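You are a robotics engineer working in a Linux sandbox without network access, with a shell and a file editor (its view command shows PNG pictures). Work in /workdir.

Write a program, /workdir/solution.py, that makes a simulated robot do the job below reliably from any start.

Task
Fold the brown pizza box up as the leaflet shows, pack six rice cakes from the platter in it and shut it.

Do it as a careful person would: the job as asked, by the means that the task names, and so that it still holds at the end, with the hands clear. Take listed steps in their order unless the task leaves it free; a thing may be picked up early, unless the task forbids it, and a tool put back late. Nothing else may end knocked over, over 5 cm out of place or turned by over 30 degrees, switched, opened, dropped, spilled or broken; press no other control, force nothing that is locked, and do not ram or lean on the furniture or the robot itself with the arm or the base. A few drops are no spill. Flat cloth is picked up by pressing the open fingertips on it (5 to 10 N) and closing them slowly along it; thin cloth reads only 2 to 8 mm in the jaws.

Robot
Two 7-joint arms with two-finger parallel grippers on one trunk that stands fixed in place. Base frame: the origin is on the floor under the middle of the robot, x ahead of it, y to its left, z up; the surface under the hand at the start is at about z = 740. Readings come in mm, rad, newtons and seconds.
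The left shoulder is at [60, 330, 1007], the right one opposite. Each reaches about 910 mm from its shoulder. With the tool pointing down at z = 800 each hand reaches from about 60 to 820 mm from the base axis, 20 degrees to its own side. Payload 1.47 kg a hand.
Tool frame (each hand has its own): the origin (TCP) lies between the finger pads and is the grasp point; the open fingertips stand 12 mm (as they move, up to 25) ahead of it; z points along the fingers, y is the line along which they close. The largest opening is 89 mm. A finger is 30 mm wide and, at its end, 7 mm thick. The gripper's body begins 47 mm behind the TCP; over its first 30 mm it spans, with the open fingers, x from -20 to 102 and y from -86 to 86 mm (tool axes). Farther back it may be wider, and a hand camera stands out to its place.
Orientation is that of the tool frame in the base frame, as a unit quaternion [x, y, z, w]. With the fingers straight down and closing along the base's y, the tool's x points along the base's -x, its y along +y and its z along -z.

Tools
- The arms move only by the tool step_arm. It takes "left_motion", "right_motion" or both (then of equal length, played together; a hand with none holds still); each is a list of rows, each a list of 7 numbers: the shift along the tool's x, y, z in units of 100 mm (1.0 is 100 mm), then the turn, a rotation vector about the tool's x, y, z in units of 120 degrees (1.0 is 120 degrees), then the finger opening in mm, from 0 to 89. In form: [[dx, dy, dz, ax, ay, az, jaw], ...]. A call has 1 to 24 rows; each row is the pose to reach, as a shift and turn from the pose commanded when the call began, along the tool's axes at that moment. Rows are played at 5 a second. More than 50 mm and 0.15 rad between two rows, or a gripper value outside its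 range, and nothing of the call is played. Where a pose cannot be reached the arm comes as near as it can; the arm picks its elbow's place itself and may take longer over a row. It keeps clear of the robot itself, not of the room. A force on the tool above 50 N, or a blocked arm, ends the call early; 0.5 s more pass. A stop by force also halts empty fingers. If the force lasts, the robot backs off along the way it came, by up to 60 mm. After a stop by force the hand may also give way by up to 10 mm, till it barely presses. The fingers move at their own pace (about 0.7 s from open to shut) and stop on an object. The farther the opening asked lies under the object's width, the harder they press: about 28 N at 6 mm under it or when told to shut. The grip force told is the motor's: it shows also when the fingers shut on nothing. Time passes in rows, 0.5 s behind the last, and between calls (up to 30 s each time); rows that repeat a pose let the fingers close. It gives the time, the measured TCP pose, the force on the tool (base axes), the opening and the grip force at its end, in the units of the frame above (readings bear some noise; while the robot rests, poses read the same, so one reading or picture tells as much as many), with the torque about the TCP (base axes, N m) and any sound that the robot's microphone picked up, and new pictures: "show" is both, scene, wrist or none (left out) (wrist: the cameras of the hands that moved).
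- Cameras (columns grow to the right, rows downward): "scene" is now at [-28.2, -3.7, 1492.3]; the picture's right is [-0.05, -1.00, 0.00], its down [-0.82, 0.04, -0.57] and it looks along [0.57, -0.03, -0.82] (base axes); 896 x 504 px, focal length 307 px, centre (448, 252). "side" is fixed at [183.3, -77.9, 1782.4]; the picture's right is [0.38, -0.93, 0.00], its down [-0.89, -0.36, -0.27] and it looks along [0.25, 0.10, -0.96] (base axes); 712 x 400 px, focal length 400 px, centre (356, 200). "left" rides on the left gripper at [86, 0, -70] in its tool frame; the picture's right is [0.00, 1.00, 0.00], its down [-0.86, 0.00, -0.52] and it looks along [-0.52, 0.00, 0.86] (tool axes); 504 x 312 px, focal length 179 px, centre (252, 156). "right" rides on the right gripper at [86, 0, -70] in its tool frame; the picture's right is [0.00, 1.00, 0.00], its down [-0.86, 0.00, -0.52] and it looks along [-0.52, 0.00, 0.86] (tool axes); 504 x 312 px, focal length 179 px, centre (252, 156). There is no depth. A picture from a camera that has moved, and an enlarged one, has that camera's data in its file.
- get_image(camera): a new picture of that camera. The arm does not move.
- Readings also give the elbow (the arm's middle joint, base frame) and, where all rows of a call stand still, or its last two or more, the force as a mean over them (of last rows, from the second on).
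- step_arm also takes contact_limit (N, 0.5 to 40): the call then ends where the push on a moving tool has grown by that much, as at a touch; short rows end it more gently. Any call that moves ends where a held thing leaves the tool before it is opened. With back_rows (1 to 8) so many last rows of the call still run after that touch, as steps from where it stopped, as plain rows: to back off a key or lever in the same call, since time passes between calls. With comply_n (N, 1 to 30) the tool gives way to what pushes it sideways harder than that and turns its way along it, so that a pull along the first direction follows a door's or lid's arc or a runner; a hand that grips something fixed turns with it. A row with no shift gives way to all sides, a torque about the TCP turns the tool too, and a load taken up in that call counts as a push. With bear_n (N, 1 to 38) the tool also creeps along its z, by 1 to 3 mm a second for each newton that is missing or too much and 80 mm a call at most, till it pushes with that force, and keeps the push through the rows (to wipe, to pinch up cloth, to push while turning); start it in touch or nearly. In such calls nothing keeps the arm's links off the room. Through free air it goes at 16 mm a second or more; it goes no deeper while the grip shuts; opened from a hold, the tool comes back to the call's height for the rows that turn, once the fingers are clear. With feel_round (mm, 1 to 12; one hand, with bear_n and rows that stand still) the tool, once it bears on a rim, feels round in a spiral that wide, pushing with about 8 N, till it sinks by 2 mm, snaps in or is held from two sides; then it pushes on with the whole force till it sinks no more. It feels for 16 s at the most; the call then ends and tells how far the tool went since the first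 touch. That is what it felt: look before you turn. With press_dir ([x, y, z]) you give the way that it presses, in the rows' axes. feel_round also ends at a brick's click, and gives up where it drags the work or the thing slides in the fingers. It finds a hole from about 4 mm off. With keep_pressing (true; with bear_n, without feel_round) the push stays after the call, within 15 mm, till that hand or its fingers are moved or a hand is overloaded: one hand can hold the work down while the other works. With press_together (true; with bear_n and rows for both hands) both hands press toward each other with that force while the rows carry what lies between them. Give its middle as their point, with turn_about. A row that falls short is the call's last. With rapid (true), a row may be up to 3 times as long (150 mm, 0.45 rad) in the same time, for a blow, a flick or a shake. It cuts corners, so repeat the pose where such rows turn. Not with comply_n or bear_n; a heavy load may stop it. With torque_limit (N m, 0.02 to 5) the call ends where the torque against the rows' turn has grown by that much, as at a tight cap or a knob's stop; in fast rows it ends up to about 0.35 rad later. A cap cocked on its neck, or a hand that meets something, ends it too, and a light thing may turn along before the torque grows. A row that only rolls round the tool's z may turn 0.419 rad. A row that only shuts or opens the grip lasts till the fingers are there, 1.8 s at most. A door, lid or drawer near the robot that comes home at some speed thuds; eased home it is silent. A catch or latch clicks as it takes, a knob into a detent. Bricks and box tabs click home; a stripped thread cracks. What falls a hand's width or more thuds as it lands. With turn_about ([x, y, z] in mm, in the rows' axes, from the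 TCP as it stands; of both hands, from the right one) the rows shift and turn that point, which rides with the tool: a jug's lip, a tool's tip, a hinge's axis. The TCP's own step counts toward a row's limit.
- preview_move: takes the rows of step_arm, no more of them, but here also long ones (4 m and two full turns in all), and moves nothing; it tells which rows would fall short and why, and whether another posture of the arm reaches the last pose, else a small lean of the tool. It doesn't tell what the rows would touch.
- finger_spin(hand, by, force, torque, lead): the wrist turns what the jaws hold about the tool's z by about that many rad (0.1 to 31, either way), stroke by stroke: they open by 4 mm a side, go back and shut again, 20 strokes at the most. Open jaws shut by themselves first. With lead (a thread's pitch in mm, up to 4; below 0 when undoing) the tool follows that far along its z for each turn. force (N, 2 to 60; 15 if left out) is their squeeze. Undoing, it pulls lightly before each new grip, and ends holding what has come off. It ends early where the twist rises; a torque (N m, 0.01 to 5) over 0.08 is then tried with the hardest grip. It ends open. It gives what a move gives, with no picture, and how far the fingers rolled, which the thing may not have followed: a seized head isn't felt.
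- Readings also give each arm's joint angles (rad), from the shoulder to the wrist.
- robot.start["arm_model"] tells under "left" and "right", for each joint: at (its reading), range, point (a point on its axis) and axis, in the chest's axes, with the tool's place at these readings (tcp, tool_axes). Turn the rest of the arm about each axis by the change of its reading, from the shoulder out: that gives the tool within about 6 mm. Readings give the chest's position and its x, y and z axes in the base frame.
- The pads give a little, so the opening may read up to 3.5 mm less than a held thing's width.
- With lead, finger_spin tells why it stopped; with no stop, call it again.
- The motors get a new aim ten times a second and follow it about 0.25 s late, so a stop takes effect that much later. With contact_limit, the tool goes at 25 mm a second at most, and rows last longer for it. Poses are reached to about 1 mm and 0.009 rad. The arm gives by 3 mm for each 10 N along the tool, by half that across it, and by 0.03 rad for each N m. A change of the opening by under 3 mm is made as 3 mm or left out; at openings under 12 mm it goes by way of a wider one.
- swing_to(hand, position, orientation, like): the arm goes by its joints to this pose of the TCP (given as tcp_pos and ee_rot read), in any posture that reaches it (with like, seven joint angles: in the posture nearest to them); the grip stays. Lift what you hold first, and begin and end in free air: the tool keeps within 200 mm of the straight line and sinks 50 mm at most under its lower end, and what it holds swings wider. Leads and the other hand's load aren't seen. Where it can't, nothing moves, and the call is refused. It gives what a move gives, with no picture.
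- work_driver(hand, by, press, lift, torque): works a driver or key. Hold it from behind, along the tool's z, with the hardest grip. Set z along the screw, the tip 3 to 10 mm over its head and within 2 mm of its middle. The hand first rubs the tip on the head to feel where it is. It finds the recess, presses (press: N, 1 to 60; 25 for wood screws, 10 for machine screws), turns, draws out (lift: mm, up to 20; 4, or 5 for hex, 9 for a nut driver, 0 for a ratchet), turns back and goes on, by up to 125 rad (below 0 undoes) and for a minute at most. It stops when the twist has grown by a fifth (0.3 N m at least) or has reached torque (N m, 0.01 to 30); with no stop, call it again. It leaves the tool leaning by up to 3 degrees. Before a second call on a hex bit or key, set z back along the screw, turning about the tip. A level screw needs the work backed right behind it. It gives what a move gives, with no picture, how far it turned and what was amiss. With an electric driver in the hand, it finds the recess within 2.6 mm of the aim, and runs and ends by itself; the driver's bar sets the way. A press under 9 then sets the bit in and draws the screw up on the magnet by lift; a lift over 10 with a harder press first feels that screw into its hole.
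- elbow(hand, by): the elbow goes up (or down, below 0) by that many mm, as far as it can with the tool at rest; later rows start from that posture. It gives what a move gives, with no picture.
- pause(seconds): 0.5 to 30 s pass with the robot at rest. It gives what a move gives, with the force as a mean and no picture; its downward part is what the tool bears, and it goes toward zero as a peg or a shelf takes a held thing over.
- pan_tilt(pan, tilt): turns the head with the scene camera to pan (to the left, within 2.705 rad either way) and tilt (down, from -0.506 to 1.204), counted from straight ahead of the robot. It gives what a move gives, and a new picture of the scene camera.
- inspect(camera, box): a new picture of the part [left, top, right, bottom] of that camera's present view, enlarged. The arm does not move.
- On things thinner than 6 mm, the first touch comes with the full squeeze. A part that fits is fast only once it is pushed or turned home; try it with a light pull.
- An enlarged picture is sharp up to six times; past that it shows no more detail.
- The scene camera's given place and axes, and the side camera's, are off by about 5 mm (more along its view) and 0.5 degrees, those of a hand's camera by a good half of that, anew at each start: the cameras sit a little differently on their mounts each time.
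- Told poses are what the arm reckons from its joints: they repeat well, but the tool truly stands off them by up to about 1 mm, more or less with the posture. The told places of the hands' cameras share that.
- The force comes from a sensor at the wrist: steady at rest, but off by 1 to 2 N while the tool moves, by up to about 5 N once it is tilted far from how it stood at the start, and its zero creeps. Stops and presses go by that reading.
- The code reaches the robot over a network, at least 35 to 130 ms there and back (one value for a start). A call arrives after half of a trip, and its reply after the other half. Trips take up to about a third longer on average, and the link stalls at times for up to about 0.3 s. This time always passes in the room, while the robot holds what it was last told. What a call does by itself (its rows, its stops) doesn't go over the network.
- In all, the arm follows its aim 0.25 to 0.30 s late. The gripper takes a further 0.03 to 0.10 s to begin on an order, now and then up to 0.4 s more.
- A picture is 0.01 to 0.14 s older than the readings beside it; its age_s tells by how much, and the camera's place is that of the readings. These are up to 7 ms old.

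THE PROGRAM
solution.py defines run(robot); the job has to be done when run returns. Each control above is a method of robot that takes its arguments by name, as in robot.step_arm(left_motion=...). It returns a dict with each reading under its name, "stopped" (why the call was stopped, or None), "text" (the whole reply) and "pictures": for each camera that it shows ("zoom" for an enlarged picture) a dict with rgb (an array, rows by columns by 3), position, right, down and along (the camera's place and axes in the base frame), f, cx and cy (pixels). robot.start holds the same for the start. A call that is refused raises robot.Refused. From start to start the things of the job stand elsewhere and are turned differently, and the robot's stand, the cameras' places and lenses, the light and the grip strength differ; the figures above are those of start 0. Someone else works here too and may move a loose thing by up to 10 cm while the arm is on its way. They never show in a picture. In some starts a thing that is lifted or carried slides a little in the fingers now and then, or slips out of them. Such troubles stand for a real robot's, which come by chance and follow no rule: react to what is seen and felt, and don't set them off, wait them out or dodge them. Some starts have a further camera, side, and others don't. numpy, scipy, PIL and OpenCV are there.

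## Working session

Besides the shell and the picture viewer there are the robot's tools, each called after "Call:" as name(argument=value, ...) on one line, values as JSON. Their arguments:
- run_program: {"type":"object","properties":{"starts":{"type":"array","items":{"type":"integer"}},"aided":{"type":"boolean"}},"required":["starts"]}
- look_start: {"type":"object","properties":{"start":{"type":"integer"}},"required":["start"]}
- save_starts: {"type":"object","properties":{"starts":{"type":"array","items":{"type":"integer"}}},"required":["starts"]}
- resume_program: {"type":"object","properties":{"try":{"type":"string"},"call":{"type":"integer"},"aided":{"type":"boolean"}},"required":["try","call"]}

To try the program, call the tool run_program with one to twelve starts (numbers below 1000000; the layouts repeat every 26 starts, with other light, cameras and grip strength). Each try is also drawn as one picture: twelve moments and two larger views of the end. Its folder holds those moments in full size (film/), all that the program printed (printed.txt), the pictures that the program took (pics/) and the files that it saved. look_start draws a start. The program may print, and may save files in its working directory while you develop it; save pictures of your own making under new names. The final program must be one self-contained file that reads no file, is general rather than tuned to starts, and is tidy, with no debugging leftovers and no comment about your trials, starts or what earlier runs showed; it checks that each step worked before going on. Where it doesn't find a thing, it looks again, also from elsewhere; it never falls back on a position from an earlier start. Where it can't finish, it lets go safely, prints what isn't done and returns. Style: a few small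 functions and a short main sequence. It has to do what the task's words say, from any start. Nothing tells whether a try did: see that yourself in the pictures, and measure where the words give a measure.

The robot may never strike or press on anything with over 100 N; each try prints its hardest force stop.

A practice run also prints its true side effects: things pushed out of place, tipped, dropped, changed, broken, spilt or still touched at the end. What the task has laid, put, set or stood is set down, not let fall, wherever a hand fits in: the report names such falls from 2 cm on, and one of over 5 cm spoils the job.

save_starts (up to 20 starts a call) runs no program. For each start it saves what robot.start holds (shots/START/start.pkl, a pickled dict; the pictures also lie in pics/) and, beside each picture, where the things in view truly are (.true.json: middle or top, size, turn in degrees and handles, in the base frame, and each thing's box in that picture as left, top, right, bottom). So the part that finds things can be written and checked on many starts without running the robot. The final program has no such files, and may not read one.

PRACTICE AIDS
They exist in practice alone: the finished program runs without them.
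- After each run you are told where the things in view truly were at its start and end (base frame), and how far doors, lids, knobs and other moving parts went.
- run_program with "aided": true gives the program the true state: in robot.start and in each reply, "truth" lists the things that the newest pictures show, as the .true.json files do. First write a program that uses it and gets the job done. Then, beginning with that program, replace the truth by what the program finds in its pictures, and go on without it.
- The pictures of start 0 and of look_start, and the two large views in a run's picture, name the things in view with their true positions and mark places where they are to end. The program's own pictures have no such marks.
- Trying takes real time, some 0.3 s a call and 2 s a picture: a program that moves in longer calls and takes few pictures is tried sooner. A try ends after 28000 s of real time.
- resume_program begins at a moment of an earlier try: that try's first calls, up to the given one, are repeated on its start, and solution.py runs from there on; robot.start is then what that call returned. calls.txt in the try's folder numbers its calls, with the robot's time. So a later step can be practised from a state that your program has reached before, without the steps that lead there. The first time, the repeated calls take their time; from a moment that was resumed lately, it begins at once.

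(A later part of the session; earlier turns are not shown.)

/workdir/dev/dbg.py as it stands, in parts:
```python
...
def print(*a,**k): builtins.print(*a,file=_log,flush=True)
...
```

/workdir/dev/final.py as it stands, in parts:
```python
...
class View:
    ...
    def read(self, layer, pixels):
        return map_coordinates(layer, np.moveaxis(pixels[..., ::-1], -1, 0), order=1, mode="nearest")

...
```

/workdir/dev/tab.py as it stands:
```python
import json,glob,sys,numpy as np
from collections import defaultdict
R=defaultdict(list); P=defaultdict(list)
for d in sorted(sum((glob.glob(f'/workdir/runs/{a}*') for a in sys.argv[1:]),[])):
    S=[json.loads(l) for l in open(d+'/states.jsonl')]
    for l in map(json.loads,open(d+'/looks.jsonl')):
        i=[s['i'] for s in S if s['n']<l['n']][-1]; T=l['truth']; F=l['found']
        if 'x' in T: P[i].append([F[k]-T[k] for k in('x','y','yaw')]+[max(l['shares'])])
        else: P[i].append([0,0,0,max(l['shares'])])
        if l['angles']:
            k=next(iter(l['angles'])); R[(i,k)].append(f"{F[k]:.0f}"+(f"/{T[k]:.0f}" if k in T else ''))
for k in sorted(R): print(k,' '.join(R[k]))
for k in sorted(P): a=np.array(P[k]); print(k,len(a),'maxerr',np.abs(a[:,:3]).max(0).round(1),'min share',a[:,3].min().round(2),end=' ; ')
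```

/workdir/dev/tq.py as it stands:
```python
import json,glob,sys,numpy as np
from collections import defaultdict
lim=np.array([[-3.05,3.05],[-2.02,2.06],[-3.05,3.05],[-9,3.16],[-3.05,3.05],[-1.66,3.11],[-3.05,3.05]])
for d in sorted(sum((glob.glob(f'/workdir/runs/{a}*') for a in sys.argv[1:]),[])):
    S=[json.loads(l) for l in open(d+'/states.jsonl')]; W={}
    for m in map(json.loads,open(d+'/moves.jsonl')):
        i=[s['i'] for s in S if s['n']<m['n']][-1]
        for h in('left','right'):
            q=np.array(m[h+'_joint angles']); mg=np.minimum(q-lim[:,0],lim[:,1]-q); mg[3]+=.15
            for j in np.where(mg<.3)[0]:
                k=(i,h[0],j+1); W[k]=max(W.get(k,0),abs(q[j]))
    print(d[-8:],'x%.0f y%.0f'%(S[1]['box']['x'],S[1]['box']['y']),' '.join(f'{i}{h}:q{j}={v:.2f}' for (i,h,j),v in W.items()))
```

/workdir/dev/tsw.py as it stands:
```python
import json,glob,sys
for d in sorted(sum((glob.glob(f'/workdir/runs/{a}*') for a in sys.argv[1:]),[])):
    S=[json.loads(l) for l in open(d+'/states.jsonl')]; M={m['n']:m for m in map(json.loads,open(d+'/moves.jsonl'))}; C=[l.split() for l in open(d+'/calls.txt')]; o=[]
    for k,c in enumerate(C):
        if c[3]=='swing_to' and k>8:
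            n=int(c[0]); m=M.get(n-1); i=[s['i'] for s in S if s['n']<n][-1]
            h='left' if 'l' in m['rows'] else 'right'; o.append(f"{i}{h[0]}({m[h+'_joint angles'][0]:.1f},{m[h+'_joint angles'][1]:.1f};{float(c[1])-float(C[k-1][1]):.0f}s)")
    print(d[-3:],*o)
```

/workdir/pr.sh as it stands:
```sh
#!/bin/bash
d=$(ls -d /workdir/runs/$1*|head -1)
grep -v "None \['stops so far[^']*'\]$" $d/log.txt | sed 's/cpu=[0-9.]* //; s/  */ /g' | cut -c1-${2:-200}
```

```bash
cd /workdir; for d in runs/027_*; do echo "== $d $(grep -c 'FAILED' $d/log.txt) $(grep -c 'LET GO' $d/log.txt) $(grep -c 'SEARCHED' $d/log.txt) $(grep -ci 'reach' $d/log.txt) $(grep -ci 'slip\|thud' $d/log.txt)"; done; cat dev/dbg2.py
```

```text
== runs/027_start135 0 0 0 0 0
== runs/027_start137 0 0 0 0 0
== runs/027_start139 0 0 0 0 0
== runs/027_start141 0 0 0 2 0
== runs/027_start142 0 0 0 1 0
== runs/027_start146 0 0 0 0 0
== runs/027_start147 0 0 0 0 0
== runs/027_start150 0 0 0 0 0
== runs/027_start151 0 0 0 0 0
== runs/027_start153 0 0 0 0 0
== runs/027_start154 0 0 0 0 0
== runs/027_start156 0 0 0 0 0


# ================================================================ development only
import builtins, json, traceback, time as _time
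np.set_printoptions(precision=1, suppress=True, linewidth=200)
LOCAL = globals().get('LOCAL')
_log = None if LOCAL else open('log.txt', 'w')
def log(*a): builtins.print(*a, file=_log, flush=True)
def keep(name, **d):
    if not LOCAL:
        with open(name, 'a') as f: f.write(json.dumps(d, default=lambda o: o.tolist() if hasattr(o, 'tolist') else list(o)) + '\n')
NAMES = {'left side': 'near_wall', 'right side': 'far_wall', 'left front ear': 'near_front_ear', 'right front ear': 'far_front_ear', 'left back ear': 'near_back_ear', 'right back ear': 'far_back_ear', 'front wall': 'front_wall', 'wall top': 'wall_top', 'inner wall': 'inner_wall', 'back wall': 'back_wall', 'lid': 'lid', 'lid flap': 'flap', 'left lid wing': 'near_wing', 'right lid wing': 'far_wing'}
def short(k): return ''.join(w[0] for w in k.split('_')).upper().replace('NW', 'N' + k[-4:]).replace('FW', 'F' + k[-4:] if k[1] == 'a' else 'FW') if '_' in k else k
def extra(r): return [l[:200] for l in r['text'].split('\n') if l and not l.startswith(('time_s', 'left_', 'right_', 'chest', 'head', 'left joints', 'right joints', 'stopped', 'stops so far'))] or ''
def truth(r):
    d = {}
    for t in r.get('truth') or []:
        if t['name'] == 'brown pizza box': d.update(x=t['centre'][0], y=t['centre'][1] - 91.5 * (1 - np.cos(np.radians(t['tilt']))), yaw=t['yaw'], floor=t['tilt'])
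        elif t['name'].startswith('brown') and 'now' in t: d[NAMES[t['name'][16:]]] = t['now']
    return d
def fmt(d): return ' '.join(f'{short(k)}={v:.0f}' if k != 'yaw' else f'yaw={v:.1f}' for k, v in d.items() if abs(v) > 1.5 or k == 'yaw')
class Spy:
    def __init__(s, robot): s.r, s.n, s.t, s.seen, s.shots, s.start, s.Refused, s.cakes = robot, 0, 0, {}, [], robot.start, robot.Refused, []
    def __getattr__(s, name):
        def call(**kw):
            s.n += 1
            try: r = getattr(s.r, name)(**kw)
            except s.Refused as e: log('   REFUSED', s.n, name, str(e)[:200]); raise
            s.t = r.get('time_s', s.t)
            if name == 'get_image':
                s.seen.update(truth(r)); s.shots.append(dict(cam=kw['camera'], call=s.n, position=[float(x) for x in r['pictures'][kw['camera']]['position']]))
                s.cakes = [t for t in r.get('truth') or [] if t['name'] == 'rice cake']
            elif r['stopped'] or extra(r) and name != 'swing_to': log(f'   #{s.n} t={s.t}', str(r['stopped'])[:110], extra(r))
            if name == 'step_arm':
                keep('moves.jsonl', n=s.n, t=s.t, rows={k[0]: len(v) for k, v in kw.items() if k.endswith('motion')}, stopped=r['stopped'], **{k: v for k, v in r.items() if k.startswith(('left_', 'right_'))})
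            return r
        return call
SPY, _shares = None, []
def wrap(name):
    def deco(f):
        old = globals()[name]; globals()[name] = lambda *a, **k: f(old, *a, **k)
    return deco
@wrap('fit')
def _(old, *a):
    r = old(*a); _shares.append(r[1]); return r
@wrap('look')
def _(old, rig, box, **angles):
    prior = dict(box); SPY.seen, SPY.shots = {}, []; _shares.clear(); t0 = _time.process_time()
    try: old(rig, box, **angles)
    finally:
        T = SPY.seen
        log(f'  look #{SPY.n} t={SPY.t} cpu={_time.process_time() - t0:.1f}', fmt({k: box[k] for k in ('x', 'y', 'yaw', *angles)}), 'sh', np.array2string(np.array(_shares[-1]), precision=2), 'SEARCHED' * (len(_shares) > 1 + bool(angles)),
            *(['| err', np.array([box[k] - T[k] for k in ('x', 'y', 'yaw')])] if 'x' in T else []), *(['| true', fmt({k: v for k, v in T.items() if k in angles or abs(v - box[k]) > 7 and k in PANELS})] if T else []))
        keep('looks.jsonl', n=SPY.n, t=SPY.t, prior=prior, angles=angles, found=dict(box), shots=SPY.shots, truth=T, tints=rig.tints, mounts=rig.mounts, shares=_shares[-1])
        k = next(iter(angles), None)
        if k in T and abs(T[k] - box[k]) > 9 and globals().get('OVERRIDE'):
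            log('  OVERRIDE', k); box.update({k: T[k] for k in angles if k in T})
@wrap('find_cakes')
def _(old, views, *a):
    r = old(views, *a); T = [vec(*t['centre'][:2], t['yaw']) for t in SPY.cakes]
    def err(c):
        t = min(T, key=lambda t: apart(t, c)); return f'({c[0]-t[0]:.1f},{c[1]-t[1]:.1f},{(c[2]-t[2]+45)%90-45:.0f})'
    log(f'    cakes #{SPY.n}', len(r), ' '.join(f'{c[0]:.0f},{c[1]:.0f}' + (err(c) if T else f',{c[2]:.0f}') for c in r)); return r
@wrap('grip_gently')
def _(old, rig):
    r = old(rig); log('    grip', r, rig.aim['right'].jaw, rig.pose('right').jaw, rig.grip('right')); return r
@wrap('set_down')
def _(old, rig, pose):
    g = rig.grip('right'); r = old(rig, pose); log('    set', r, g); return r
@wrap('bear')
def _(old, rig, hand, *a):
    f = rig.force(hand); old(rig, hand, *a); log('    bear', hand, rig.force(hand) - f)
@wrap('let_go')
def _(old, rig, box):
    log('  LET GO', traceback.format_exc(limit=-4)[-500:].replace('\n', ' ')); old(rig, box)
@wrap('bring')
def _(old, rig, box, shove, **place):
    log('    bring', fmt(place)); old(rig, box, shove, **place)
@wrap('tuck_flap')
def _(old, rig, box):
    go = rig.go
    def spy(hand, *way, **k):
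        r = go(hand, *way, **k); log('    tuck', hand, rig.force('left'), rig.force('right')); return r
    rig.go = spy
    try: old(rig, box)
    finally: del rig.go
def _step(i, name, step):
    def f(rig, box):
        log(f'== {i} {name} #{SPY.n} t={SPY.t}')
        state = dict(i=i, n=SPY.n, box=dict(box), aim={h: (a.p.tolist(), a.R.as_quat().tolist(), float(a.jaw)) for h, a in rig.aim.items()}, **{k: v for k, v in vars(rig).items() if k not in ('robot', 'last', 'aim')})
        keep('states.jsonl', **state)
        if LOCAL: SPY.r.keep(i, state)
        if i > globals().get('LAST', 99): raise SystemExit
        ok = step(rig, box)
        if i == 0: log('  ', fmt(box), 'edge', rig.edge, 'sh', np.array2string(np.array(_shares[-1]), precision=2), 'true', fmt(SPY.seen))
        if not ok: log('  FAILED CHECK', name)
        return ok
    return f
STEPS = {name: _step(i, name, step) for i, (name, step) in enumerate(STEPS.items())}
@wrap('run')
def _(old, robot):
    global SPY, STEPS, Rig, Box
    SPY = Spy(robot); S = globals().get('STATE')
    try:
        if S:
            SPY.n = S['n']; rig, box = Rig(SPY), Box(S['box'])
            rig.aim = {h: Pose(vec(*p), Rotation.from_quat(q), j) for h, (p, q, j) in S['aim'].items()}
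            for k, v in S.items():
                if k in vars(rig) and k != 'aim': setattr(rig, k, v)
            rig.holding, rig.mounts, rig.platter, rig.packed = set(S['holding']), {k: vec(*v) for k, v in S['mounts'].items()}, [vec(*c) for c in S['platter']], [tuple(p) for p in S['packed']]
            for name in list(STEPS)[S['i']:]:
                if not attempt(rig, box, STEPS[name]): let_go(rig, box); log('GAVE UP', name); break
        else: old(SPY)
    except SystemExit: pass
    except Exception: log(traceback.format_exc()); raise
    log('END', SPY.t, 'calls', SPY.n)
```

```bash
cd /workdir; ./pr.sh 027_start141 170; grep -i reach runs/027_start142/log.txt | cut -c1-300; ls runs/027_start141
```

```text
== 0 find the box and the cakes #0 t=0
 cakes #8 6 425,-223(-0.3,-5.0,-1) 501,-219(0.7,-1.0,-1) 502,-291(1.7,1.0,2) 577,-292(1.7,0.0,-3) 427,-291(1.7,1.0,-1) 575,-218(-0.3,0.0,0)
 x=501 y=65 yaw=0.1 edge 302.5654065795057 sh [0.85 0.9 1. 0.98 0.92 1. ] true x=500 y=66 yaw=0.0
== 1 bring the blank to the table's edge #8 t=12.6
 bring x=351 yaw=0.0
 look #16 t=27.0 x=351 y=64 yaw=0.0 sh [0.88 0.9 0.65] | err [ 0.3 -1.2 0. ] | true 
== 2 start the far side wall #16 t=27.0
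 bear left [-5. 3.1 19.8]
 look #32 t=55.6 x=366 y=61 yaw=2.1 Fwall=14 sh [0.83 0.86 0.68] | err [ 0.6 -1.2 0.1] | true 
== 3 fold the near side wall #32 t=55.6
 bear left [-6.1 -0.1 27.5]
 look #37 t=63.3 x=365 y=61 yaw=2.2 sh [0.67 0.43] | err [ 0.3 -1.1 0.2] | true 
 look #45 t=86.2 x=367 y=61 yaw=2.3 Nwall=88 NFE=-17 NBE=-16 sh [0.74 0.48] | err [-0.2 -1.8 0.3] | true Nwall=87 NBE=-16 NFE=-16
== 4 fold the far side wall #45 t=86.2
 bear right [-1.5 -2.3 26.7]
 look #51 t=98.2 x=366 y=62 yaw=2.2 sh [0.74 0.59] | err [ 1.1 -2.1 0.2] | true 
 look #59 t=120.2 x=367 y=62 yaw=2.7 Fwall=89 FFE=-9 FBE=-12 sh [0.7 0.58] | err [ 2.2 -1.8 0.7] | true Fwall=86 FFE=-11
== 5 fold the far back ear #59 t=120.2
 bring x=414 yaw=0.0
 look #67 t=137.1 x=415 y=61 yaw=0.1 sh [0.83 0.92 0.92] | err [ 1.6 -1.6 0.1] | true 
 bear right [-2.3 -1.4 21.9]
 look #72 t=142.9 x=415 y=61 yaw=0.2 sh [0.79 0.82] | err [ 2.3 -1.7 0.2] | true 
 look #77 t=154.4 x=415 y=62 yaw=0.2 FBE=91 sh [0.8 0.78] | err [ 1.8 -1.3 0.2] | true FBE=91
== 6 fold the near back ear #77 t=154.4
 look #82 t=167.6 x=417 y=61 yaw=-0.3 NBE=92 sh [0.84 0.55] | err [ 1.5 -1.1 0.7] | true NBE=90
== 7 fold the far front ear #82 t=167.6
 bear left [-3.3 0.7 22.1]
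 look #88 t=180.3 x=415 y=60 yaw=-0.4 sh [0.75 0.71] | err [ 0.8 -0.8 0.6] | true 
 look #93 t=191.3 x=416 y=60 yaw=-0.6 FFE=97 sh [0.88 0.67] | err [ 1.6 -1.3 0.4] | true FFE=89
== 8 fold the near front ear #93 t=191.3
 look #98 t=203.9 x=417 y=60 yaw=-0.5 NFE=95 sh [0.78 0.52] | err [ 1.7 -1.9 0.5] | true NFE=89
== 9 raise the front wall #98 t=203.9
 bring x=348 yaw=0.0
 look #107 t=225.9 x=348 y=61 yaw=-0.0 sh [0.89 0.91 0.69] | err [ 1.1 -1.7 -0. ] | true FFE=89
 bear left [-3.1 -0.2 23.7]
 look #112 t=231.9 x=347 y=61 yaw=0.1 sh [0.71 0.41] | err [ 0.4 -1.8 0.1] | true FFE=89
 look #119 t=246.4 x=353 y=63 yaw=2.3 FW=44 sh [0.75 0.46] | err [ 0.7 -0.3 0.3] | true FFE=89 FW=42
== 10 crease the front wall's top #119 t=246.4
 bring x=475 yaw=0.0
 look #127 t=265.6 x=476 y=62 yaw=0.0 sh [0.95 0.79 0.88] | err [ 0.8 -1.9 0. ] | true 
 bear left [-2.6 0.2 21.1]
 look #132 t=271.5 x=475 y=63 yaw=-0.2 sh [0.82 0.6 ] | err [-0. -1.2 -0.2] | true FFE=89
 #135 t=281.2 stopped in row 16 (right hand): the held thing left the tool; the commanded pose is now the measured one ['right hand out of reach, approached as far as the
 #136 t=282.1 None ['right hand out of reach, approached as far as the arm can: row 1 (row 1: joint 1 at its end (1 is at the shoulder); short by 5.0 mm and 0.105 rad)']
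 look #139 t=285.4 x=476 y=62 yaw=-0.2 WT=39 FW=41 sh [0.8 0.68] | err [ 0.5 -1.7 -0.2] | true WT=40 FW=38
== 11 roll the inner wall in #139 t=285.4
 #149 t=311.0 None ['heard: click, click']
 look #159 t=322.8 x=475 y=60 yaw=0.1 FW=90 WT=79 IW=91 sh [1. 0.88 1. ] | err [ 0.8 -1.1 0.1] | true WT=80 FW=90 IW=99 FFE=90
== 12 seat its tabs #159 t=322.8
== 13 raise the back wall and the lid #159 t=322.8
 bring x=345 y=-30 yaw=2.0
 look #166 t=337.5 x=344 y=-31 yaw=1.8 sh [0.88 0.93 0.61] | err [ 0.1 0.3 -0.2] | true IW=98 FFE=90
 bear right [-1.4 -1.3 25.1]
 look #171 t=343.5 x=344 y=-32 yaw=1.7 sh [0.81 0.49] | err [ 0.3 -0.9 -0.3] | true IW=98
 look #178 t=360.1 x=345 y=-32 yaw=1.8 BW=29 sh [0.85 0.51] | err [ 1. -2.3 -0.2] | true IW=98 BW=30
== 14 start the far wing #178 t=360.1
 look #185 t=374.8 x=345 y=-32 yaw=1.8 Fwing=42 sh [0.76 0.53] | err [ 0.9 -2.2 -0.2] | true IW=98
== 15 fold the far wing #185 t=374.8
 bear right [ 1.9 -1.9 21.5]
 look #192 t=385.9 x=344 y=-31 yaw=1.7 sh [0.58 0.4 ] | err [ 1.5 0.8 -0.3] | true BW=24
 look #199 t=399.9 x=344 y=-30 yaw=1.5 Fwing=95 sh [0.57 0.41] | err [ 0.6 1.1 -0.5] | true Fwing=93 BW=24
== 16 fold the near wing #199 t=399.9
 look #207 t=419.2 x=345 y=-31 yaw=1.9 Nwing=94 sh [0.59 0.43] | err [ 1.1 0.5 -0.1] | true Nwing=96 BW=24
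== 17 fold the flap #207 t=419.2
 look #215 t=435.5 x=345 y=-33 yaw=1.9 flap=55 sh [0.6 0.38] | err [ 1.5 -1.2 -0.1] | true BW=24 flap=56
== 18 pack six rice cakes #215 t=435.5
 look #223 t=448.8 x=344 y=-31 yaw=1.8 sh [0.89 0.98 0.67] | err [ 0.5 -0.3 -0.2] | true IW=98 FFE=90
 bring x=403 yaw=0.0
 look #230 t=458.1 x=403 y=-32 yaw=0.3 sh [0.62 0.96 0.98] | err [ 0.7 -0.6 0.3] | true FFE=90
 cakes #233 6 576,-218(0.8,0.4,-1) 500,-218(-0.2,0.4,-0) 577,-293(1.8,-0.6,1) 501,-293(0.8,-0.6,0) 425,-219(-0.2,-0.6,-2) 425,-293(-0.2,-0.6,0)
 cakes #235 4 500,-218(-0.2,0.4,4) 424,-294(-1.2,-1.6,1) 424,-218(-1.2,0.4,0) 500,-293(-0.2,-0.6,1)
 grip True 41 42.3 3.4
 set True 3.6
 cakes #245 6 576,-218(0.8,0.4,-0) 500,-218(-0.2,0.4,-1) 576,-292(0.8,0.4,0) 500,-293(-0.2,-0.6,1) 425,-293(-0.2,-0.6,0) 354,4(-0.2,-1.6,0)
 cakes #247 3 500,-293(-0.2,-0.6,1) 500,-218(-0.2,0.4,-1) 440,-266(-1.2,0.4,-1)
 cakes #249 3 500,-218(-0.2,0.4,1) 500,-293(-0.2,-0.6,1) 440,-266(-1.2,0.4,1)
 grip True 41 42.3 3.2
 set True 2.8
 cakes #259 6 576,-218(0.8,0.4,-0) 500,-219(-0.2,-0.6,-1) 500,-293(-0.2,-0.6,1) 576,-293(0.8,-0.6,0) 355,-66(-0.2,-1.6,-1) 354,3(-0.2,-2.6,-1)
 cakes #261 4 575,-219(-0.2,-0.6,-0) 499,-219(-1.2,-0.6,1) 499,-294(-1.2,-1.6,0) 574,-295(-1.2,-2.6,0)
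 grip True 41 42.3 3.3
 set True 3.2
 cakes #271 6 576,-218(0.8,0.4,-0) 576,-293(0.8,-0.6,1) 500,-293(-0.2,-0.6,1) 403,3(-0.2,-2.6,2) 356,-67(0.8,-2.6,-2) 355,3(0.8,-2.6,-0)
 cakes #273 3 575,-292(-0.2,0.4,-1) 575,-218(-0.2,0.4,-2) 499,-293(-1.2,-0.6,4)
 grip True 41 42.3 3.8
 #278 t=530.1 stopped in row 3 (right hand): the force on the tool changed by as much as was asked; the commanded pose now l 
 set True 2.9
 cakes #283 6 576,-218(0.8,0.4,-0) 576,-292(0.8,0.4,0) 403,4(-0.2,-1.6,0) 404,-65(-0.2,-0.6,-3) 355,-66(-0.2,-1.6,-1) 354,4(-0.2,-1.6,0)
 cakes #285 3 574,-219(-1.2,-0.6,2) 574,-294(-1.2,-1.6,1) 405,3(1.8,-2.6,-4)
 grip True 41 42.3 3.5
 set True 3.4
 cakes #295 6 576,-292(0.8,0.4,0) 452,5(-0.2,-0.6,1) 403,4(-0.2,-1.6,-1) 355,-65(-0.2,-0.6,-0) 404,-65(-0.2,-0.6,-2) 354,4(-0.2,-1.6,-1)
 cakes #297 1 575,-293(-0.2,-0.6,1)
 grip True 41 42.3 3.4
 set True 3.0
 cakes #307 6 452,4(-0.2,-1.6,1) 403,3(-0.2,-2.6,-1) 405,-66(0.8,-1.6,-2) 355,-66(-0.2,-1.6,0) 355,3(0.8,-2.6,-1) 451,-65(-0.2,-0.6,-1)
 cakes #310 6 451,-65(-0.2,-0.6,0) 404,-65(-0.2,-0.6,1) 355,-66(-0.2,-1.6,-1) 354,3(-0.2,-2.6,-0) 453,4(0.8,-1.6,-1) 404,4(0.8,-1.6,-0)
 look #314 t=574.6 x=403 y=-32 yaw=0.2 sh [0.71 0.98 0.98] | err [ 0.6 -0.7 0.2] | true FFE=90
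 cakes #316 6 452,-64(0.6,0.3,-2) 355,-65(-0.4,-0.7,0) 405,-64(0.6,0.3,0) 354,5(-0.4,-0.7,1) 453,6(0.6,0.3,1) 403,6(-0.4,0.3,0)
== 19 shut the lid #316 t=574.6
 bear right [-2.9 2.2 19. ]
 tuck left [-0.3 -0.1 0.8] [ 0.3 -0.6 0. ]
 look #327 t=598.9 x=404 y=-29 yaw=0.4 sh [0.95 0.7 ] | err [1.8 2.7 0.4] | true 
 tuck left [-0.1 -0.1 1. ] [ 0.2 -0.4 0.2]
 tuck right [-0.4 1.9 3.2] [-1.4 -5.1 4.3]
 tuck right [-0.1 -0.7 2.1] [ 0.8 -0.5 -0.7]
 look #341 t=625.7 x=403 y=-35 yaw=0.3 lid=93 BW=85 sh [0.74 0.7 0.65] | err [ 1.1 -4.2 0.3] | true WT=89 flap=86 FFE=90 lid=93
END 625.7 calls 341
   #23 t=39.0 None ['right hand out of reach, approached as far as the arm can: row 10 (row 10: the arm would meet the other arm; short by 12.0 mm and 0.0 rad)']
calls.txt
film
film.png
log.txt
looks.jsonl
moves.jsonl
pics
printed.txt
solution.py
states.jsonl
```

```bash
cd /workdir/dev; python tab.py 027; python tq.py 027; python tsw.py 027
```

```text
(2, 'far_wall') 11 13 15 14 13 12 11 13 12 13 12 12
(3, 'near_wall') 87/86 87/86 87/86 88/87 88/86 89/88 88/86 88/86 88/87 88/86 88/86 90/86
(4, 'far_wall') 85/86 86/86 89/86 89/86 88/86 90/86 85/87 89/86 86/86 86/86 90/87 86/86
(5, 'far_back_ear') 94/91 91/90 91/90 91/91 94/90 91/90 85/89 94/93 91/91 91/90 91/89 91/90
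(6, 'near_back_ear') 95/94 95/93 92/90 92/90 92/92 92/90 83/91 89/91 89/91 86/89 89/90 92/90
(7, 'far_front_ear') 94/93 91/89 94/90 97/89 94/91 91/90 91/90 94/89 91/89 91/90 88/91 91/90
(8, 'near_front_ear') 92/90 89/89 95/93 95/89 95/95 92/90 95/94 92/92 92/90 92/90 92/95 89/90
(9, 'front_wall') 44 44/43 44/43 44/42 45/43 44/43 44/43 44/42 44 45 44/43 44
(10, 'wall_top') 43/44 45/46 47/47 39/40 43/43 47/46 47/48 45/45 47/44 47/45 50/44 49/48
(11, 'front_wall') 90/90 90/90 91/90 90/90 90/90 90/90 90/90 90/90 90/90 90/90 90/90 89/90
(13, 'back_wall') 27/27 27/28 27/28 29/30 27/28 27/28 28/28 27/28 27/28 27/28 27/28 29/30
(14, 'far_wing') 39 41 42 42 43 41 37 43 42 42 41 36
(15, 'far_wing') 94/91 94/93 93/92 95/93 92/92 93/92 95/92 94/92 96/94 95/93 96/93 97/94
(16, 'near_wing') 95/94 95/93 94/94 94/96 94/94 95/95 93/93 94/94 94/95 92/93 93/95 96/95
(17, 'flap') 53/53 55/54 56/55 55/56 55/53 57/56 54/55 57/55 54/54 55/54 59/54 51/54
(19, 'lid') 92/92 95/93 92/93 93/93 95/92 95/92 95/92 95/92 91/91 91/93 95/93 94/93
1 12 maxerr [1.7 2.2 0.3] min share 0.89 ; 2 12 maxerr [1.4 1.7 0.4] min share 0.85 ; 3 24 maxerr [2.2 1.8 0.5] min share 0.67 ; 4 24 maxerr [2.8 2.3 0.7] min share 0.65 ; 5 28 maxerr [2.3 1.7 0.4] min share 0.68 ; 6 12 maxerr [1.9 1.9 0.7] min share 0.43 ; 7 24 maxerr [1.9 2.1 0.7] min share 0.69 ; 8 12 maxerr [2.  1.9 0.7] min share 0.77 ; 9 36 maxerr [1.9 2.7 0.5] min share 0.71 ; 10 32 maxerr [1.6 1.9 0.6] min share 0.75 ; 11 12 maxerr [1.6 2.4 0.5] min share 0.98 ; 13 36 maxerr [2.6 2.4 0.4] min share 0.62 ; 14 12 maxerr [2.6 2.2 0.5] min share 0.66 ; 15 24 maxerr [3.  2.6 0.7] min share 0.57 ; 16 12 maxerr [2.7 2.8 0.5] min share 0.59 ; 17 12 maxerr [2.1 1.9 0.5] min share 0.49 ; 18 36 maxerr [2.  2.8 0.5] min share 0.92 ; 19 24 maxerr [1.8 4.2 0.5] min share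 0.73 ; start135 x601 y118 
start137 x501 y116 16l:q1=2.88
start139 x501 y116 
start141 x501 y65 8r:q7=2.78 10r:q1=3.06 15r:q1=3.06 16r:q1=3.05 17r:q1=3.04
start142 x651 y116 
start146 x501 y16 9r:q4=3.01 10r:q1=3.06 16l:q4=3.05
start147 x549 y66 15r:q1=3.06 16l:q4=3.04 16r:q1=3.05 17r:q1=3.05 18r:q1=2.77 19l:q1=2.87
start150 x550 y66 15r:q1=3.06 16l:q4=3.04 16r:q1=3.05 17r:q1=3.05 18r:q1=2.77
start151 x499 y17 9r:q4=3.02 10r:q1=3.06 16l:q4=3.04
start153 x500 y117 16l:q1=2.85
start154 x500 y67 9l:q7=2.79 15r:q1=3.06 16r:q1=3.05 17r:q1=3.05 18r:q1=2.76
start156 x463 y119 6l:q4=3.04 15r:q1=3.06 16l:q4=3.04 16r:q1=3.05 17r:q1=3.05 18r:q1=2.83
135 9l(2.5,0.3;4s) 18r(1.6,-0.3;3s)
137 1l(2.5,0.7;4s) 13r(2.7,0.7;4s) 16l(-2.0,1.4;4s)
139 1l(2.5,0.7;4s) 13r(2.6,0.7;4s)
141 2l(2.5,0.7;5s) 11r(2.4,-1.1;2s) 18r(1.8,-1.1;3s)
142
146 11r(2.3,-1.1;4s)
147 18r(1.9,-1.0;3s)
150 18r(1.9,-1.0;3s)
151 11r(2.3,-1.1;4s)
153 1l(2.5,0.7;4s) 13r(2.7,0.7;4s) 16l(-2.0,1.3;4s)
154 11r(1.8,0.2;2s) 13l(1.0,-1.2;3s) 18r(1.9,-1.1;3s)
156 18r(2.0,-1.2;4s)
```

View /workdir/runs/027_start141/film.png

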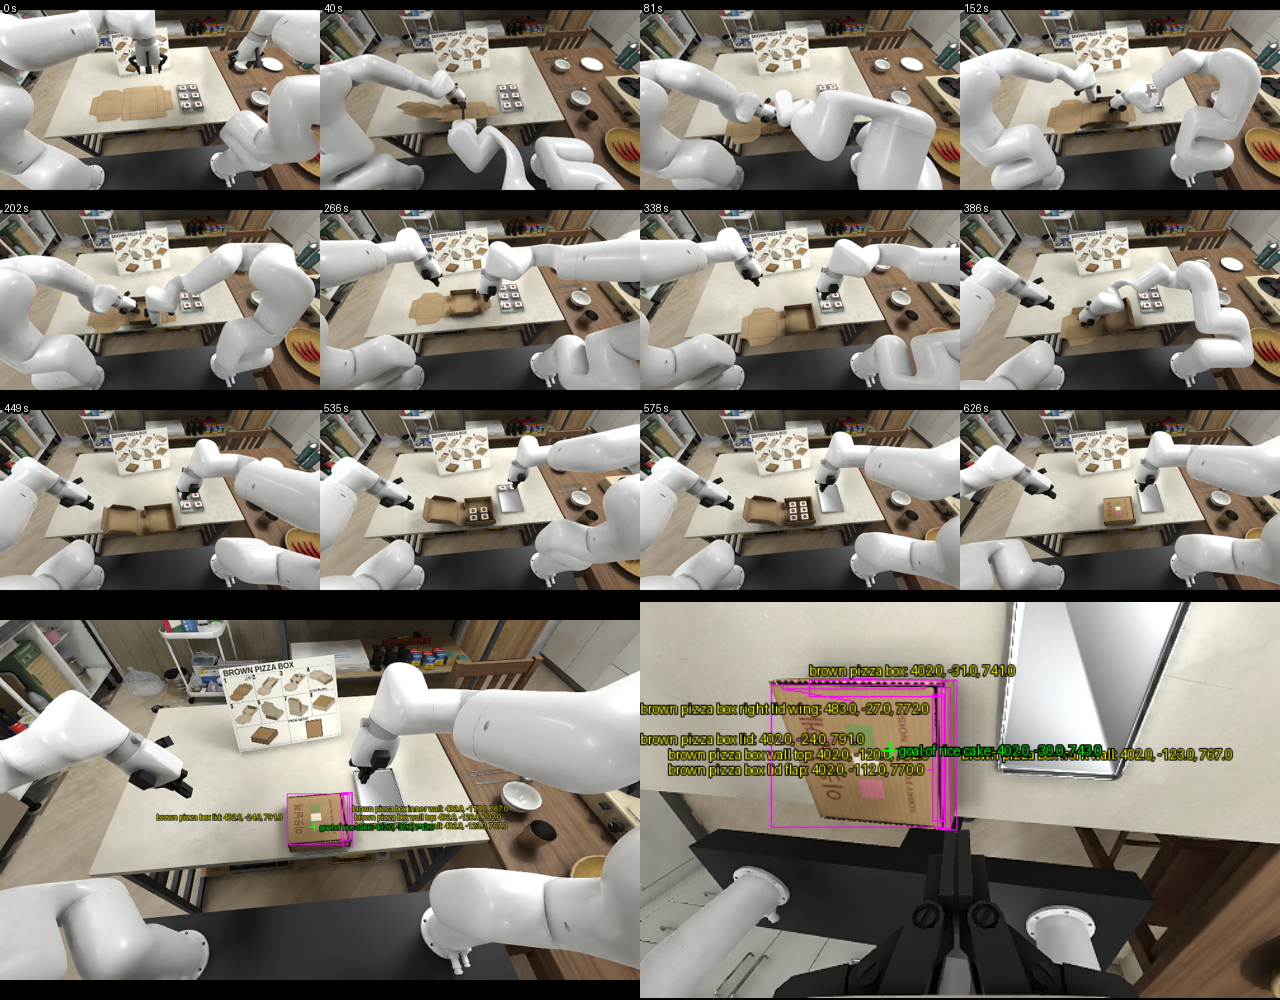

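```bash
cd /workdir; ls runs/027_start141/film; python -m pyflakes dev/final.py 2>&1 | head; python -m pycodestyle --max-line-length=140 dev/final.py 2>&1 | head; ls start0/pics; ls my | head -50; df -h /workdir | tail -1
```

```text
00_0s.png
01_40s.png
02_81s.png
03_152s.png
04_202s.png
05_266s.png
06_338s.png
07_386s.png
08_449s.png
09_535s.png
10_575s.png
11_626s.png
python3.13: No module named pyflakes
python3.13: No module named pycodestyle
000_left.json
000_left.png
000_right.json
000_right.png
000_scene.json
000_scene.png
000_side.json
000_side.png
leaf.png
m0.png
m18.png
m9.png
s.png
s1.png
s2.png
top.png
/dev/vda        252G  4.9G   77G   7% /
```

View /workdir/my/leaf.png

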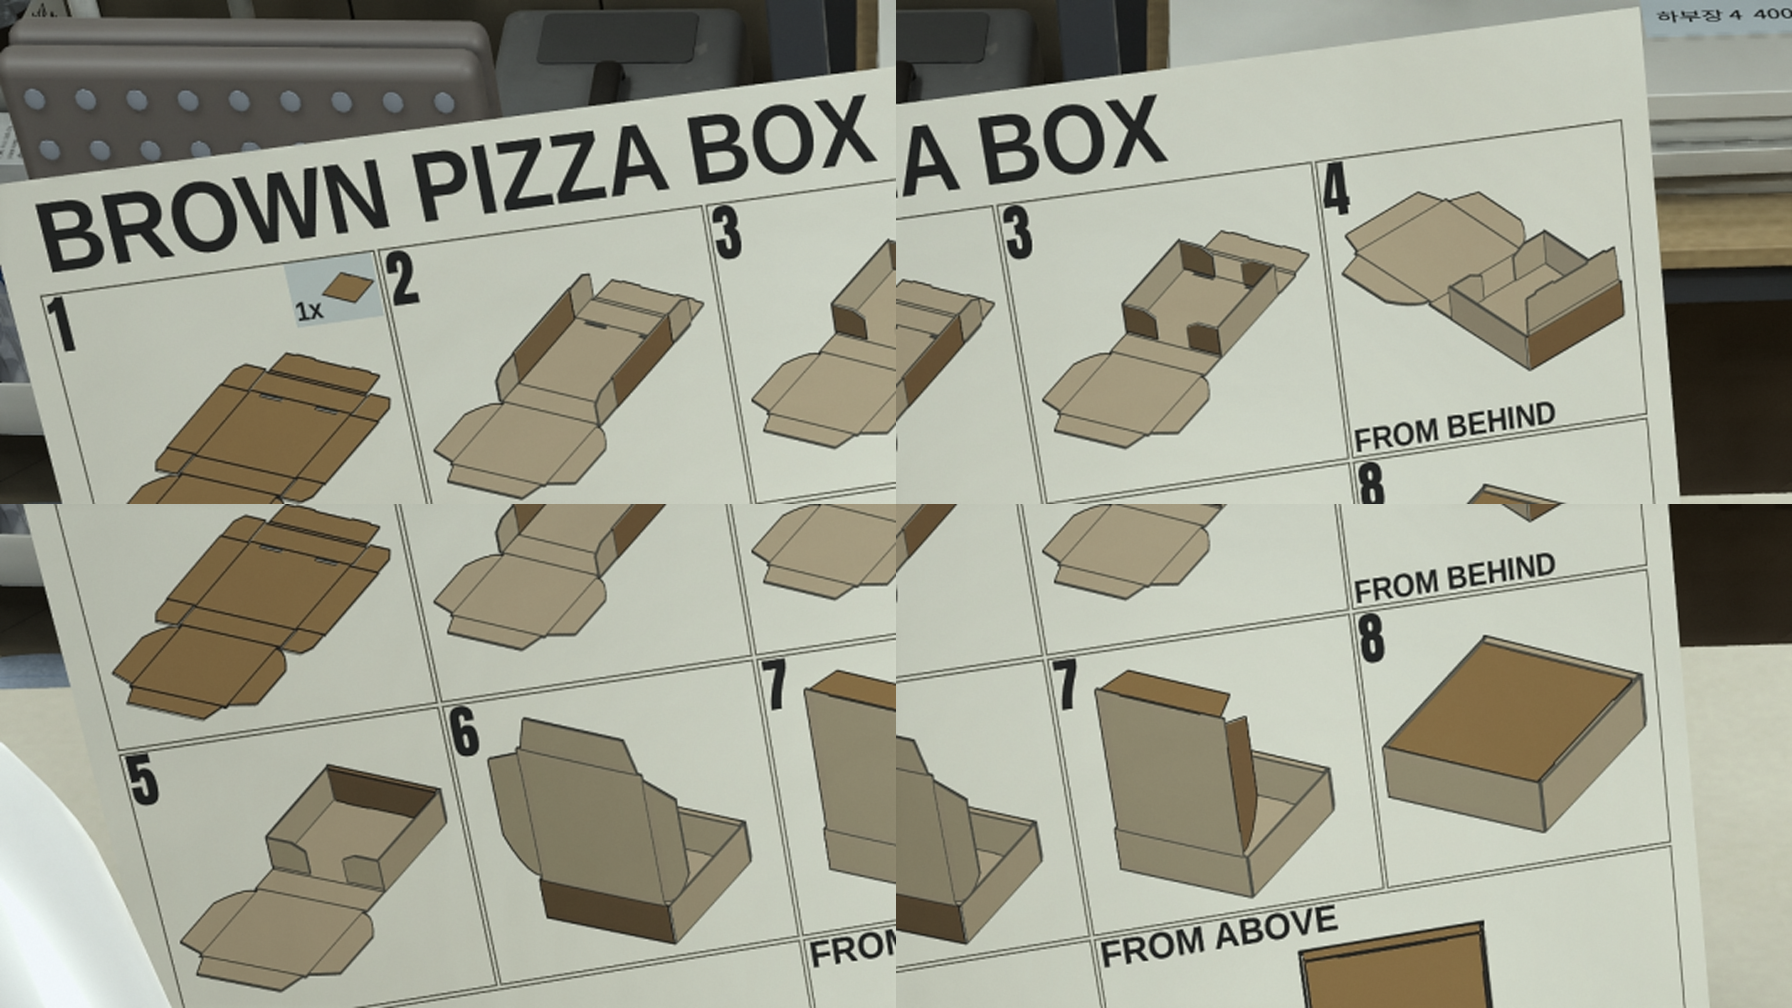

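```bash
cd /workdir; ./pr.sh 026_start104 200 | sed -n '/== 18/,$p'; cat runs/026_start104/printed.txt | tail -5; cat dev/ed.py
cat > dev/lint.py <<'E'
import ast, sys, re, collections
src = open('/workdir/dev/final.py').read(); t = ast.parse(src)
names = collections.Counter(n.id for n in ast.walk(t) if isinstance(n, ast.Name) and isinstance(n.ctx, ast.Load))
attrs = collections.Counter(n.attr for n in ast.walk(t) if isinstance(n, ast.Attribute) and isinstance(n.ctx, ast.Load))
for n in t.body:
    if isinstance(n, (ast.FunctionDef, ast.ClassDef)) and not names[n.name]: print('unused', n.name)
    if isinstance(n, ast.ClassDef):
        for m in n.body:
            if isinstance(m, ast.FunctionDef) and not attrs[m.name] and not m.name.startswith('__'): print('unused method', m.name)
    if isinstance(n, (ast.Import, ast.ImportFrom)):
        for a in n.names:
            if not names[a.asname or a.name]: print('unused import', a.name)
    if isinstance(n, ast.Assign):
        for x in ast.walk(n):
            if isinstance(x, ast.Name) and isinstance(x.ctx, ast.Store) and not names[x.id]: print('unused const', x.id)
for f in ast.walk(t):
    if isinstance(f, ast.FunctionDef):
        loads = {n.id for n in ast.walk(f) if isinstance(n, ast.Name) and isinstance(n.ctx, ast.Load)}
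        for a in f.args.args + f.args.kwonlyargs:
            if a.arg not in loads and a.arg not in ('self',): print('unused arg', f.name, a.arg)
        for n in ast.walk(f):
            if isinstance(n, ast.Name) and isinstance(n.ctx, ast.Store) and n.id not in loads and n.id != '_': print('unused local', f.name, n.id)
        if f.end_lineno - f.lineno > 19: print('long', f.name, f.end_lineno - f.lineno + 1)
L = [len(l) for l in src.split('\n')]
print('lines', len(L), 'max', max(L), '>120:', sum(l > 120 for l in L), '>130', sum(l > 130 for l in L))
E
python dev/lint.py
```

```text
== 18 pack six rice cakes #200 t=396.3
 look #206 t=407.5 x=342 y=-2 yaw=1.9 sh [0.84 0.99 0.66] | err [ 0.1 1.5 -0.1] | true 
 bring x=401 yaw=0.0
 look #213 t=415.9 x=402 yaw=0.1 sh [0.71 0.99 1. ] | err [-0. 1.6 0.1] | true 
 cakes #216 6 425,-240(0.1,1.7,-1) 425,-166(0.1,1.7,-1) 500,-241(0.1,0.7,1) 500,-166(0.1,1.7,-0) 575,-241(0.1,0.7,1) 575,-166(0.1,1.7,-1)
 cakes #218 4 424,-241(-0.9,0.7,-0) 424,-166(-0.9,1.7,-0) 499,-241(-0.9,0.7,-1) 500,-166(0.1,1.7,2)
 grip True 41 42.9 3.1
 set True 2.9
 cakes #229 6 356,36(2.1,-0.3,-1) 425,-241(0.1,0.7,-0) 500,-241(0.1,0.7,1) 500,-167(0.1,0.7,-0) 575,-241(0.1,0.7,1) 575,-167(0.1,0.7,-1)
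 cakes #231 3 424,-240(-0.9,1.7,0) 500,-240(0.1,1.7,1) 500,-166(0.1,1.7,-1)
 grip True 41 42.9 3.1
 set True 3.1
 cakes #242 6 355,-34(1.1,-0.3,-1) 356,35(2.1,-1.3,-2) 500,-241(0.1,0.7,1) 500,-167(0.1,0.7,-0) 575,-241(0.1,0.7,1) 575,-167(0.1,0.7,-0)
 cakes #244 4 499,-241(-0.9,0.7,2) 500,-166(0.1,1.7,1) 574,-241(-0.9,0.7,0) 575,-167(0.1,0.7,0)
 grip True 41 42.9 3.6
 set True 3.1
 cakes #255 6 355,-34(1.1,-0.3,-1) 355,36(1.1,-0.3,-1) 403,35(1.1,-1.3,-1) 499,-241(-0.9,0.7,0) 575,-241(0.1,0.7,1) 575,-167(0.1,0.7,-1)
 cakes #257 4 357,-36(3.1,-2.3,-1) 500,-240(0.1,1.7,2) 575,-240(0.1,1.7,-2) 575,-166(0.1,1.7,-1)
 grip True 41 42.9 2.7
 set True 3.0
 cakes #268 6 355,-34(1.1,-0.3,-0) 356,36(2.1,-0.3,-2) 403,-34(1.1,-0.3,-3) 403,35(1.1,-1.3,-2) 575,-241(0.1,0.7,0) 575,-167(0.1,0.7,-0)
 cakes #270 2 574,-240(-0.9,1.7,2) 574,-166(-0.9,1.7,0)
 grip True 41 42.9 4.0
 #274 t=494.1 stopped in row 9 (right hand): the held thing left the tool; the commanded pose is now the measured one ['stops so far: 1, the hardest at 50 N']
 cakes #278 6 354,-34(1.1,-0.3,-1) 355,36(2.1,-1.3,-1) 402,35(1.1,-0.3,-2) 403,-34(1.1,-0.3,-3) 517,-58(1.1,-1.3,2) 575,-241(0.1,0.7,0)
 cakes #280 4 355,-33(2.1,0.7,-1) 356,37(3.1,-0.3,-1) 403,-32(1.1,1.7,-1) 518,-56(2.1,0.7,-1)
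 grip True 41 42.9 3.3
 #286 t=508.5 stopped in row 3 (right hand): the force on the tool changed by as much as was asked; the commanded pose now l ['stops so far: 1, the hardest at 50 N']
 set True 2.9
 cakes #291 6 355,-34(2.1,-0.3,-1) 355,36(2.1,-1.3,-2) 403,-34(1.1,-0.3,-2) 403,35(2.1,-0.3,-1) 450,36(1.1,-1.3,-0) 575,-241(0.1,0.7,-0)
 cakes #293 2 406,-35(4.1,-1.3,-2) 574,-240(-0.9,1.7,1)
 grip True 41 42.9 3.5
 set True 3.4
 cakes #304 6 354,-34(1.1,-0.3,-2) 355,36(2.1,-1.3,-1) 402,35(1.1,-0.3,-2) 403,-34(1.1,-0.3,-2) 450,36(1.1,-1.3,-1) 450,-32(-0.9,1.7,1)
 cakes #307 7 355,-35(2.1,-1.3,-2) 355,35(2.1,-2.3,-1) 403,-34(1.1,-0.3,-1) 403,34(2.1,-1.3,1) 450,36(1.1,-1.3,1) 451,90(2.1,52.7,0) 452,-34(1.1,-0.3,1)
 look #311 t=532.6 x=402 y=-2 yaw=-0.1 sh [0.72 0.98 0.99] | err [ 0.5 1.4 -0.1] | true 
 cakes #313 6 354,-34(0.5,0.4,-0) 403,-34(0.5,0.4,-1) 450,37(0.5,0.4,1) 451,-34(-0.5,0.4,-1) 354,38(0.5,1.4,1) 402,37(0.5,2.4,-0)
== 19 shut the lid #313 t=532.6
 bear right [-3.8 -0.2 15. ]
 tuck left [-0.5 0.5 0.6] [ 0.8 -0.3 -1. ]
 look #323 t=557.5 x=402 y=-2 yaw=-0.2 sh [0.97 0.71] | err [ 1.4 0.6 -0.2] | true 
 tuck right [-0.1 1.4 1. ] [ 1.6 -2.5 -0.8]
 tuck right [0. 0.2 0.8] [ 0.7 -0.6 -1.3]
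 look #336 t=581.4 x=401 y=-2 yaw=-0.3 lid=95 BW=88 sh [0.76 0.89 0.96] | err [ 0.3 1. -0.3] | true flap=86 lid=93
END 581.4 calls 336
def sub(f,a,b):
    f='/workdir/dev/'+f; s=open(f).read(); assert s.count(a)==1,(s.count(a),a); open(f,'w').write(s.replace(a,b))
unused run
long fit 21
long roll_inner_wall 21
unused arg __missing__ name
long follow 22
lines 1105 max 135 >120: 22 >130 8
```

```bash
cd /workdir/dev; cp final.py final_027.py; for f in p1_model p2_see p3_rig p4_steps; do cp $f.py $f.027; done; awk 'length>120 {print FILENAME": "FNR": "length": "$0}' p1_model.py p2_see.py p3_rig.py p4_steps.py
```

```text
p2_see.py: 39: 123:         hand = (self.camera in HANDS) & (down > np.interp(np.abs(right), [0.08, 0.13, 0.4, 0.8], [0.07, 0.27, 0.55, 0.65]))
p2_see.py: 130: 122:     """Fits the box, and the cameras' mounts if given, to its outline. Also tells how much of that agrees in each view."""
p2_see.py: 148: 133:         values = least_squares(lambda v: np.concatenate([*misses(v), 3 * v]), values, loss="cauchy", f_scale=reach / 3, max_nfev=8).x
p2_see.py: 149: 126:     return unpack(values), [(np.abs(miss) < 1.5).sum() / max(60, match.tried) for miss, match in zip(misses(values), matches)]
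p2_see.py: 174: 131:     rises = [np.abs(values[:, 2:] - values[:, :-2]).max(1) for values in (view.read(view.light, line), view.read(view.tint, line))]
p3_rig.py: 93: 121:         return [View(camera, pictures[camera]).mount(self.mounts[camera]).tune(self.tints[camera]) for camera in cameras]
p3_rig.py: 105: 134:         return self.follow({hand: [within_reach(hand, pose) for pose in way] for hand, way in zip(HANDS, (left, right))}, step, limit)
p3_rig.py: 117: 122:             if stopped or (hand in paths and norm(self.pose(hand).p - wanted[hand].p) > 4 + 0.8 * norm(self.force(hand))):
p3_rig.py: 136: 135:         self.last = self.robot.swing_to(hand=hand, position=pose.p.tolist(), orientation=pose.R.as_quat().tolist(), like=like.tolist())
p4_steps.py: 75: 129:     rig.both(right=[*map(lifted, span(44, 0, 5)), shifted(lifted(0), box.way(-5, 0))], left=map(holder, span(44, 0, 5)), step=25)
p4_steps.py: 157: 126:     raising = [(wall, ramp(wall, 30, 70, min(45, box["wall_top"]), 45)) for wall in span(min(24, box["front_wall"] - 10), 80)]
p4_steps.py: 158: 129:     laying = [on_inner_wall(box, outer, 24, 12, *pair) for pair in raising + [(86, 55), (90, 65), (90, 78), (90, 90), (90, 104)]]
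p4_steps.py: 162: 124:     rig.go("left", shifted(rig.aim["left"], 15 * Z), shifted(rig.aim["left"], 80 * Z), shifted(tucking[0], 40 * Z), step=25)
p4_steps.py: 205: 123:         return behind(box.but(back_wall=angle, lid=min(angle, 9)), "flap", u, 354, box.tool(0, 90, 35), 17, inward=(0, -1))
p4_steps.py: 218: 123:         return tip_at(bent.at(105, 274, on="far_wing"), Rotation.from_matrix(bent.frame("far_wing")[0]) * turn(X, 90), jaw)
p4_steps.py: 308: 127:     """A cake to pack, the hand's turn for it and a place; others after a miss. One that fell into the box is set down anew."""
p4_steps.py: 316: 132:     places = [place for place in places if all(apart(box.at(*place), other) > 40 for other in loose if other is not cake)] or places
p4_steps.py: 324: 130:         seen = min(not_packed(rig, box, find_cakes(rig.views("right"), cake)), key=lambda other: apart(other, cake), default=None)
p4_steps.py: 344: 132:     """Lowers the cake that is held to a pose and lets go of it. False tells that it slipped out or that something is in the way."""
p4_steps.py: 394: 125:         return behind(box.but(back_wall=angle - lid, lid=lid), "lid", 0, 314, R, ramp(angle, 16, 66, 17, 24), inward=(0, -1))
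p4_steps.py: 409: 133:     """Sees where the box has slid to. Then the left hand lowers the lid while the right steers the flap in behind the front wall."""
p4_steps.py: 452: 131:             loose = opened(rig.aim[hand], min(89, rig.pose(hand).jaw + 12) if rig.aim[hand].jaw or rig.pose(hand).jaw > 1.5 else 0)
```

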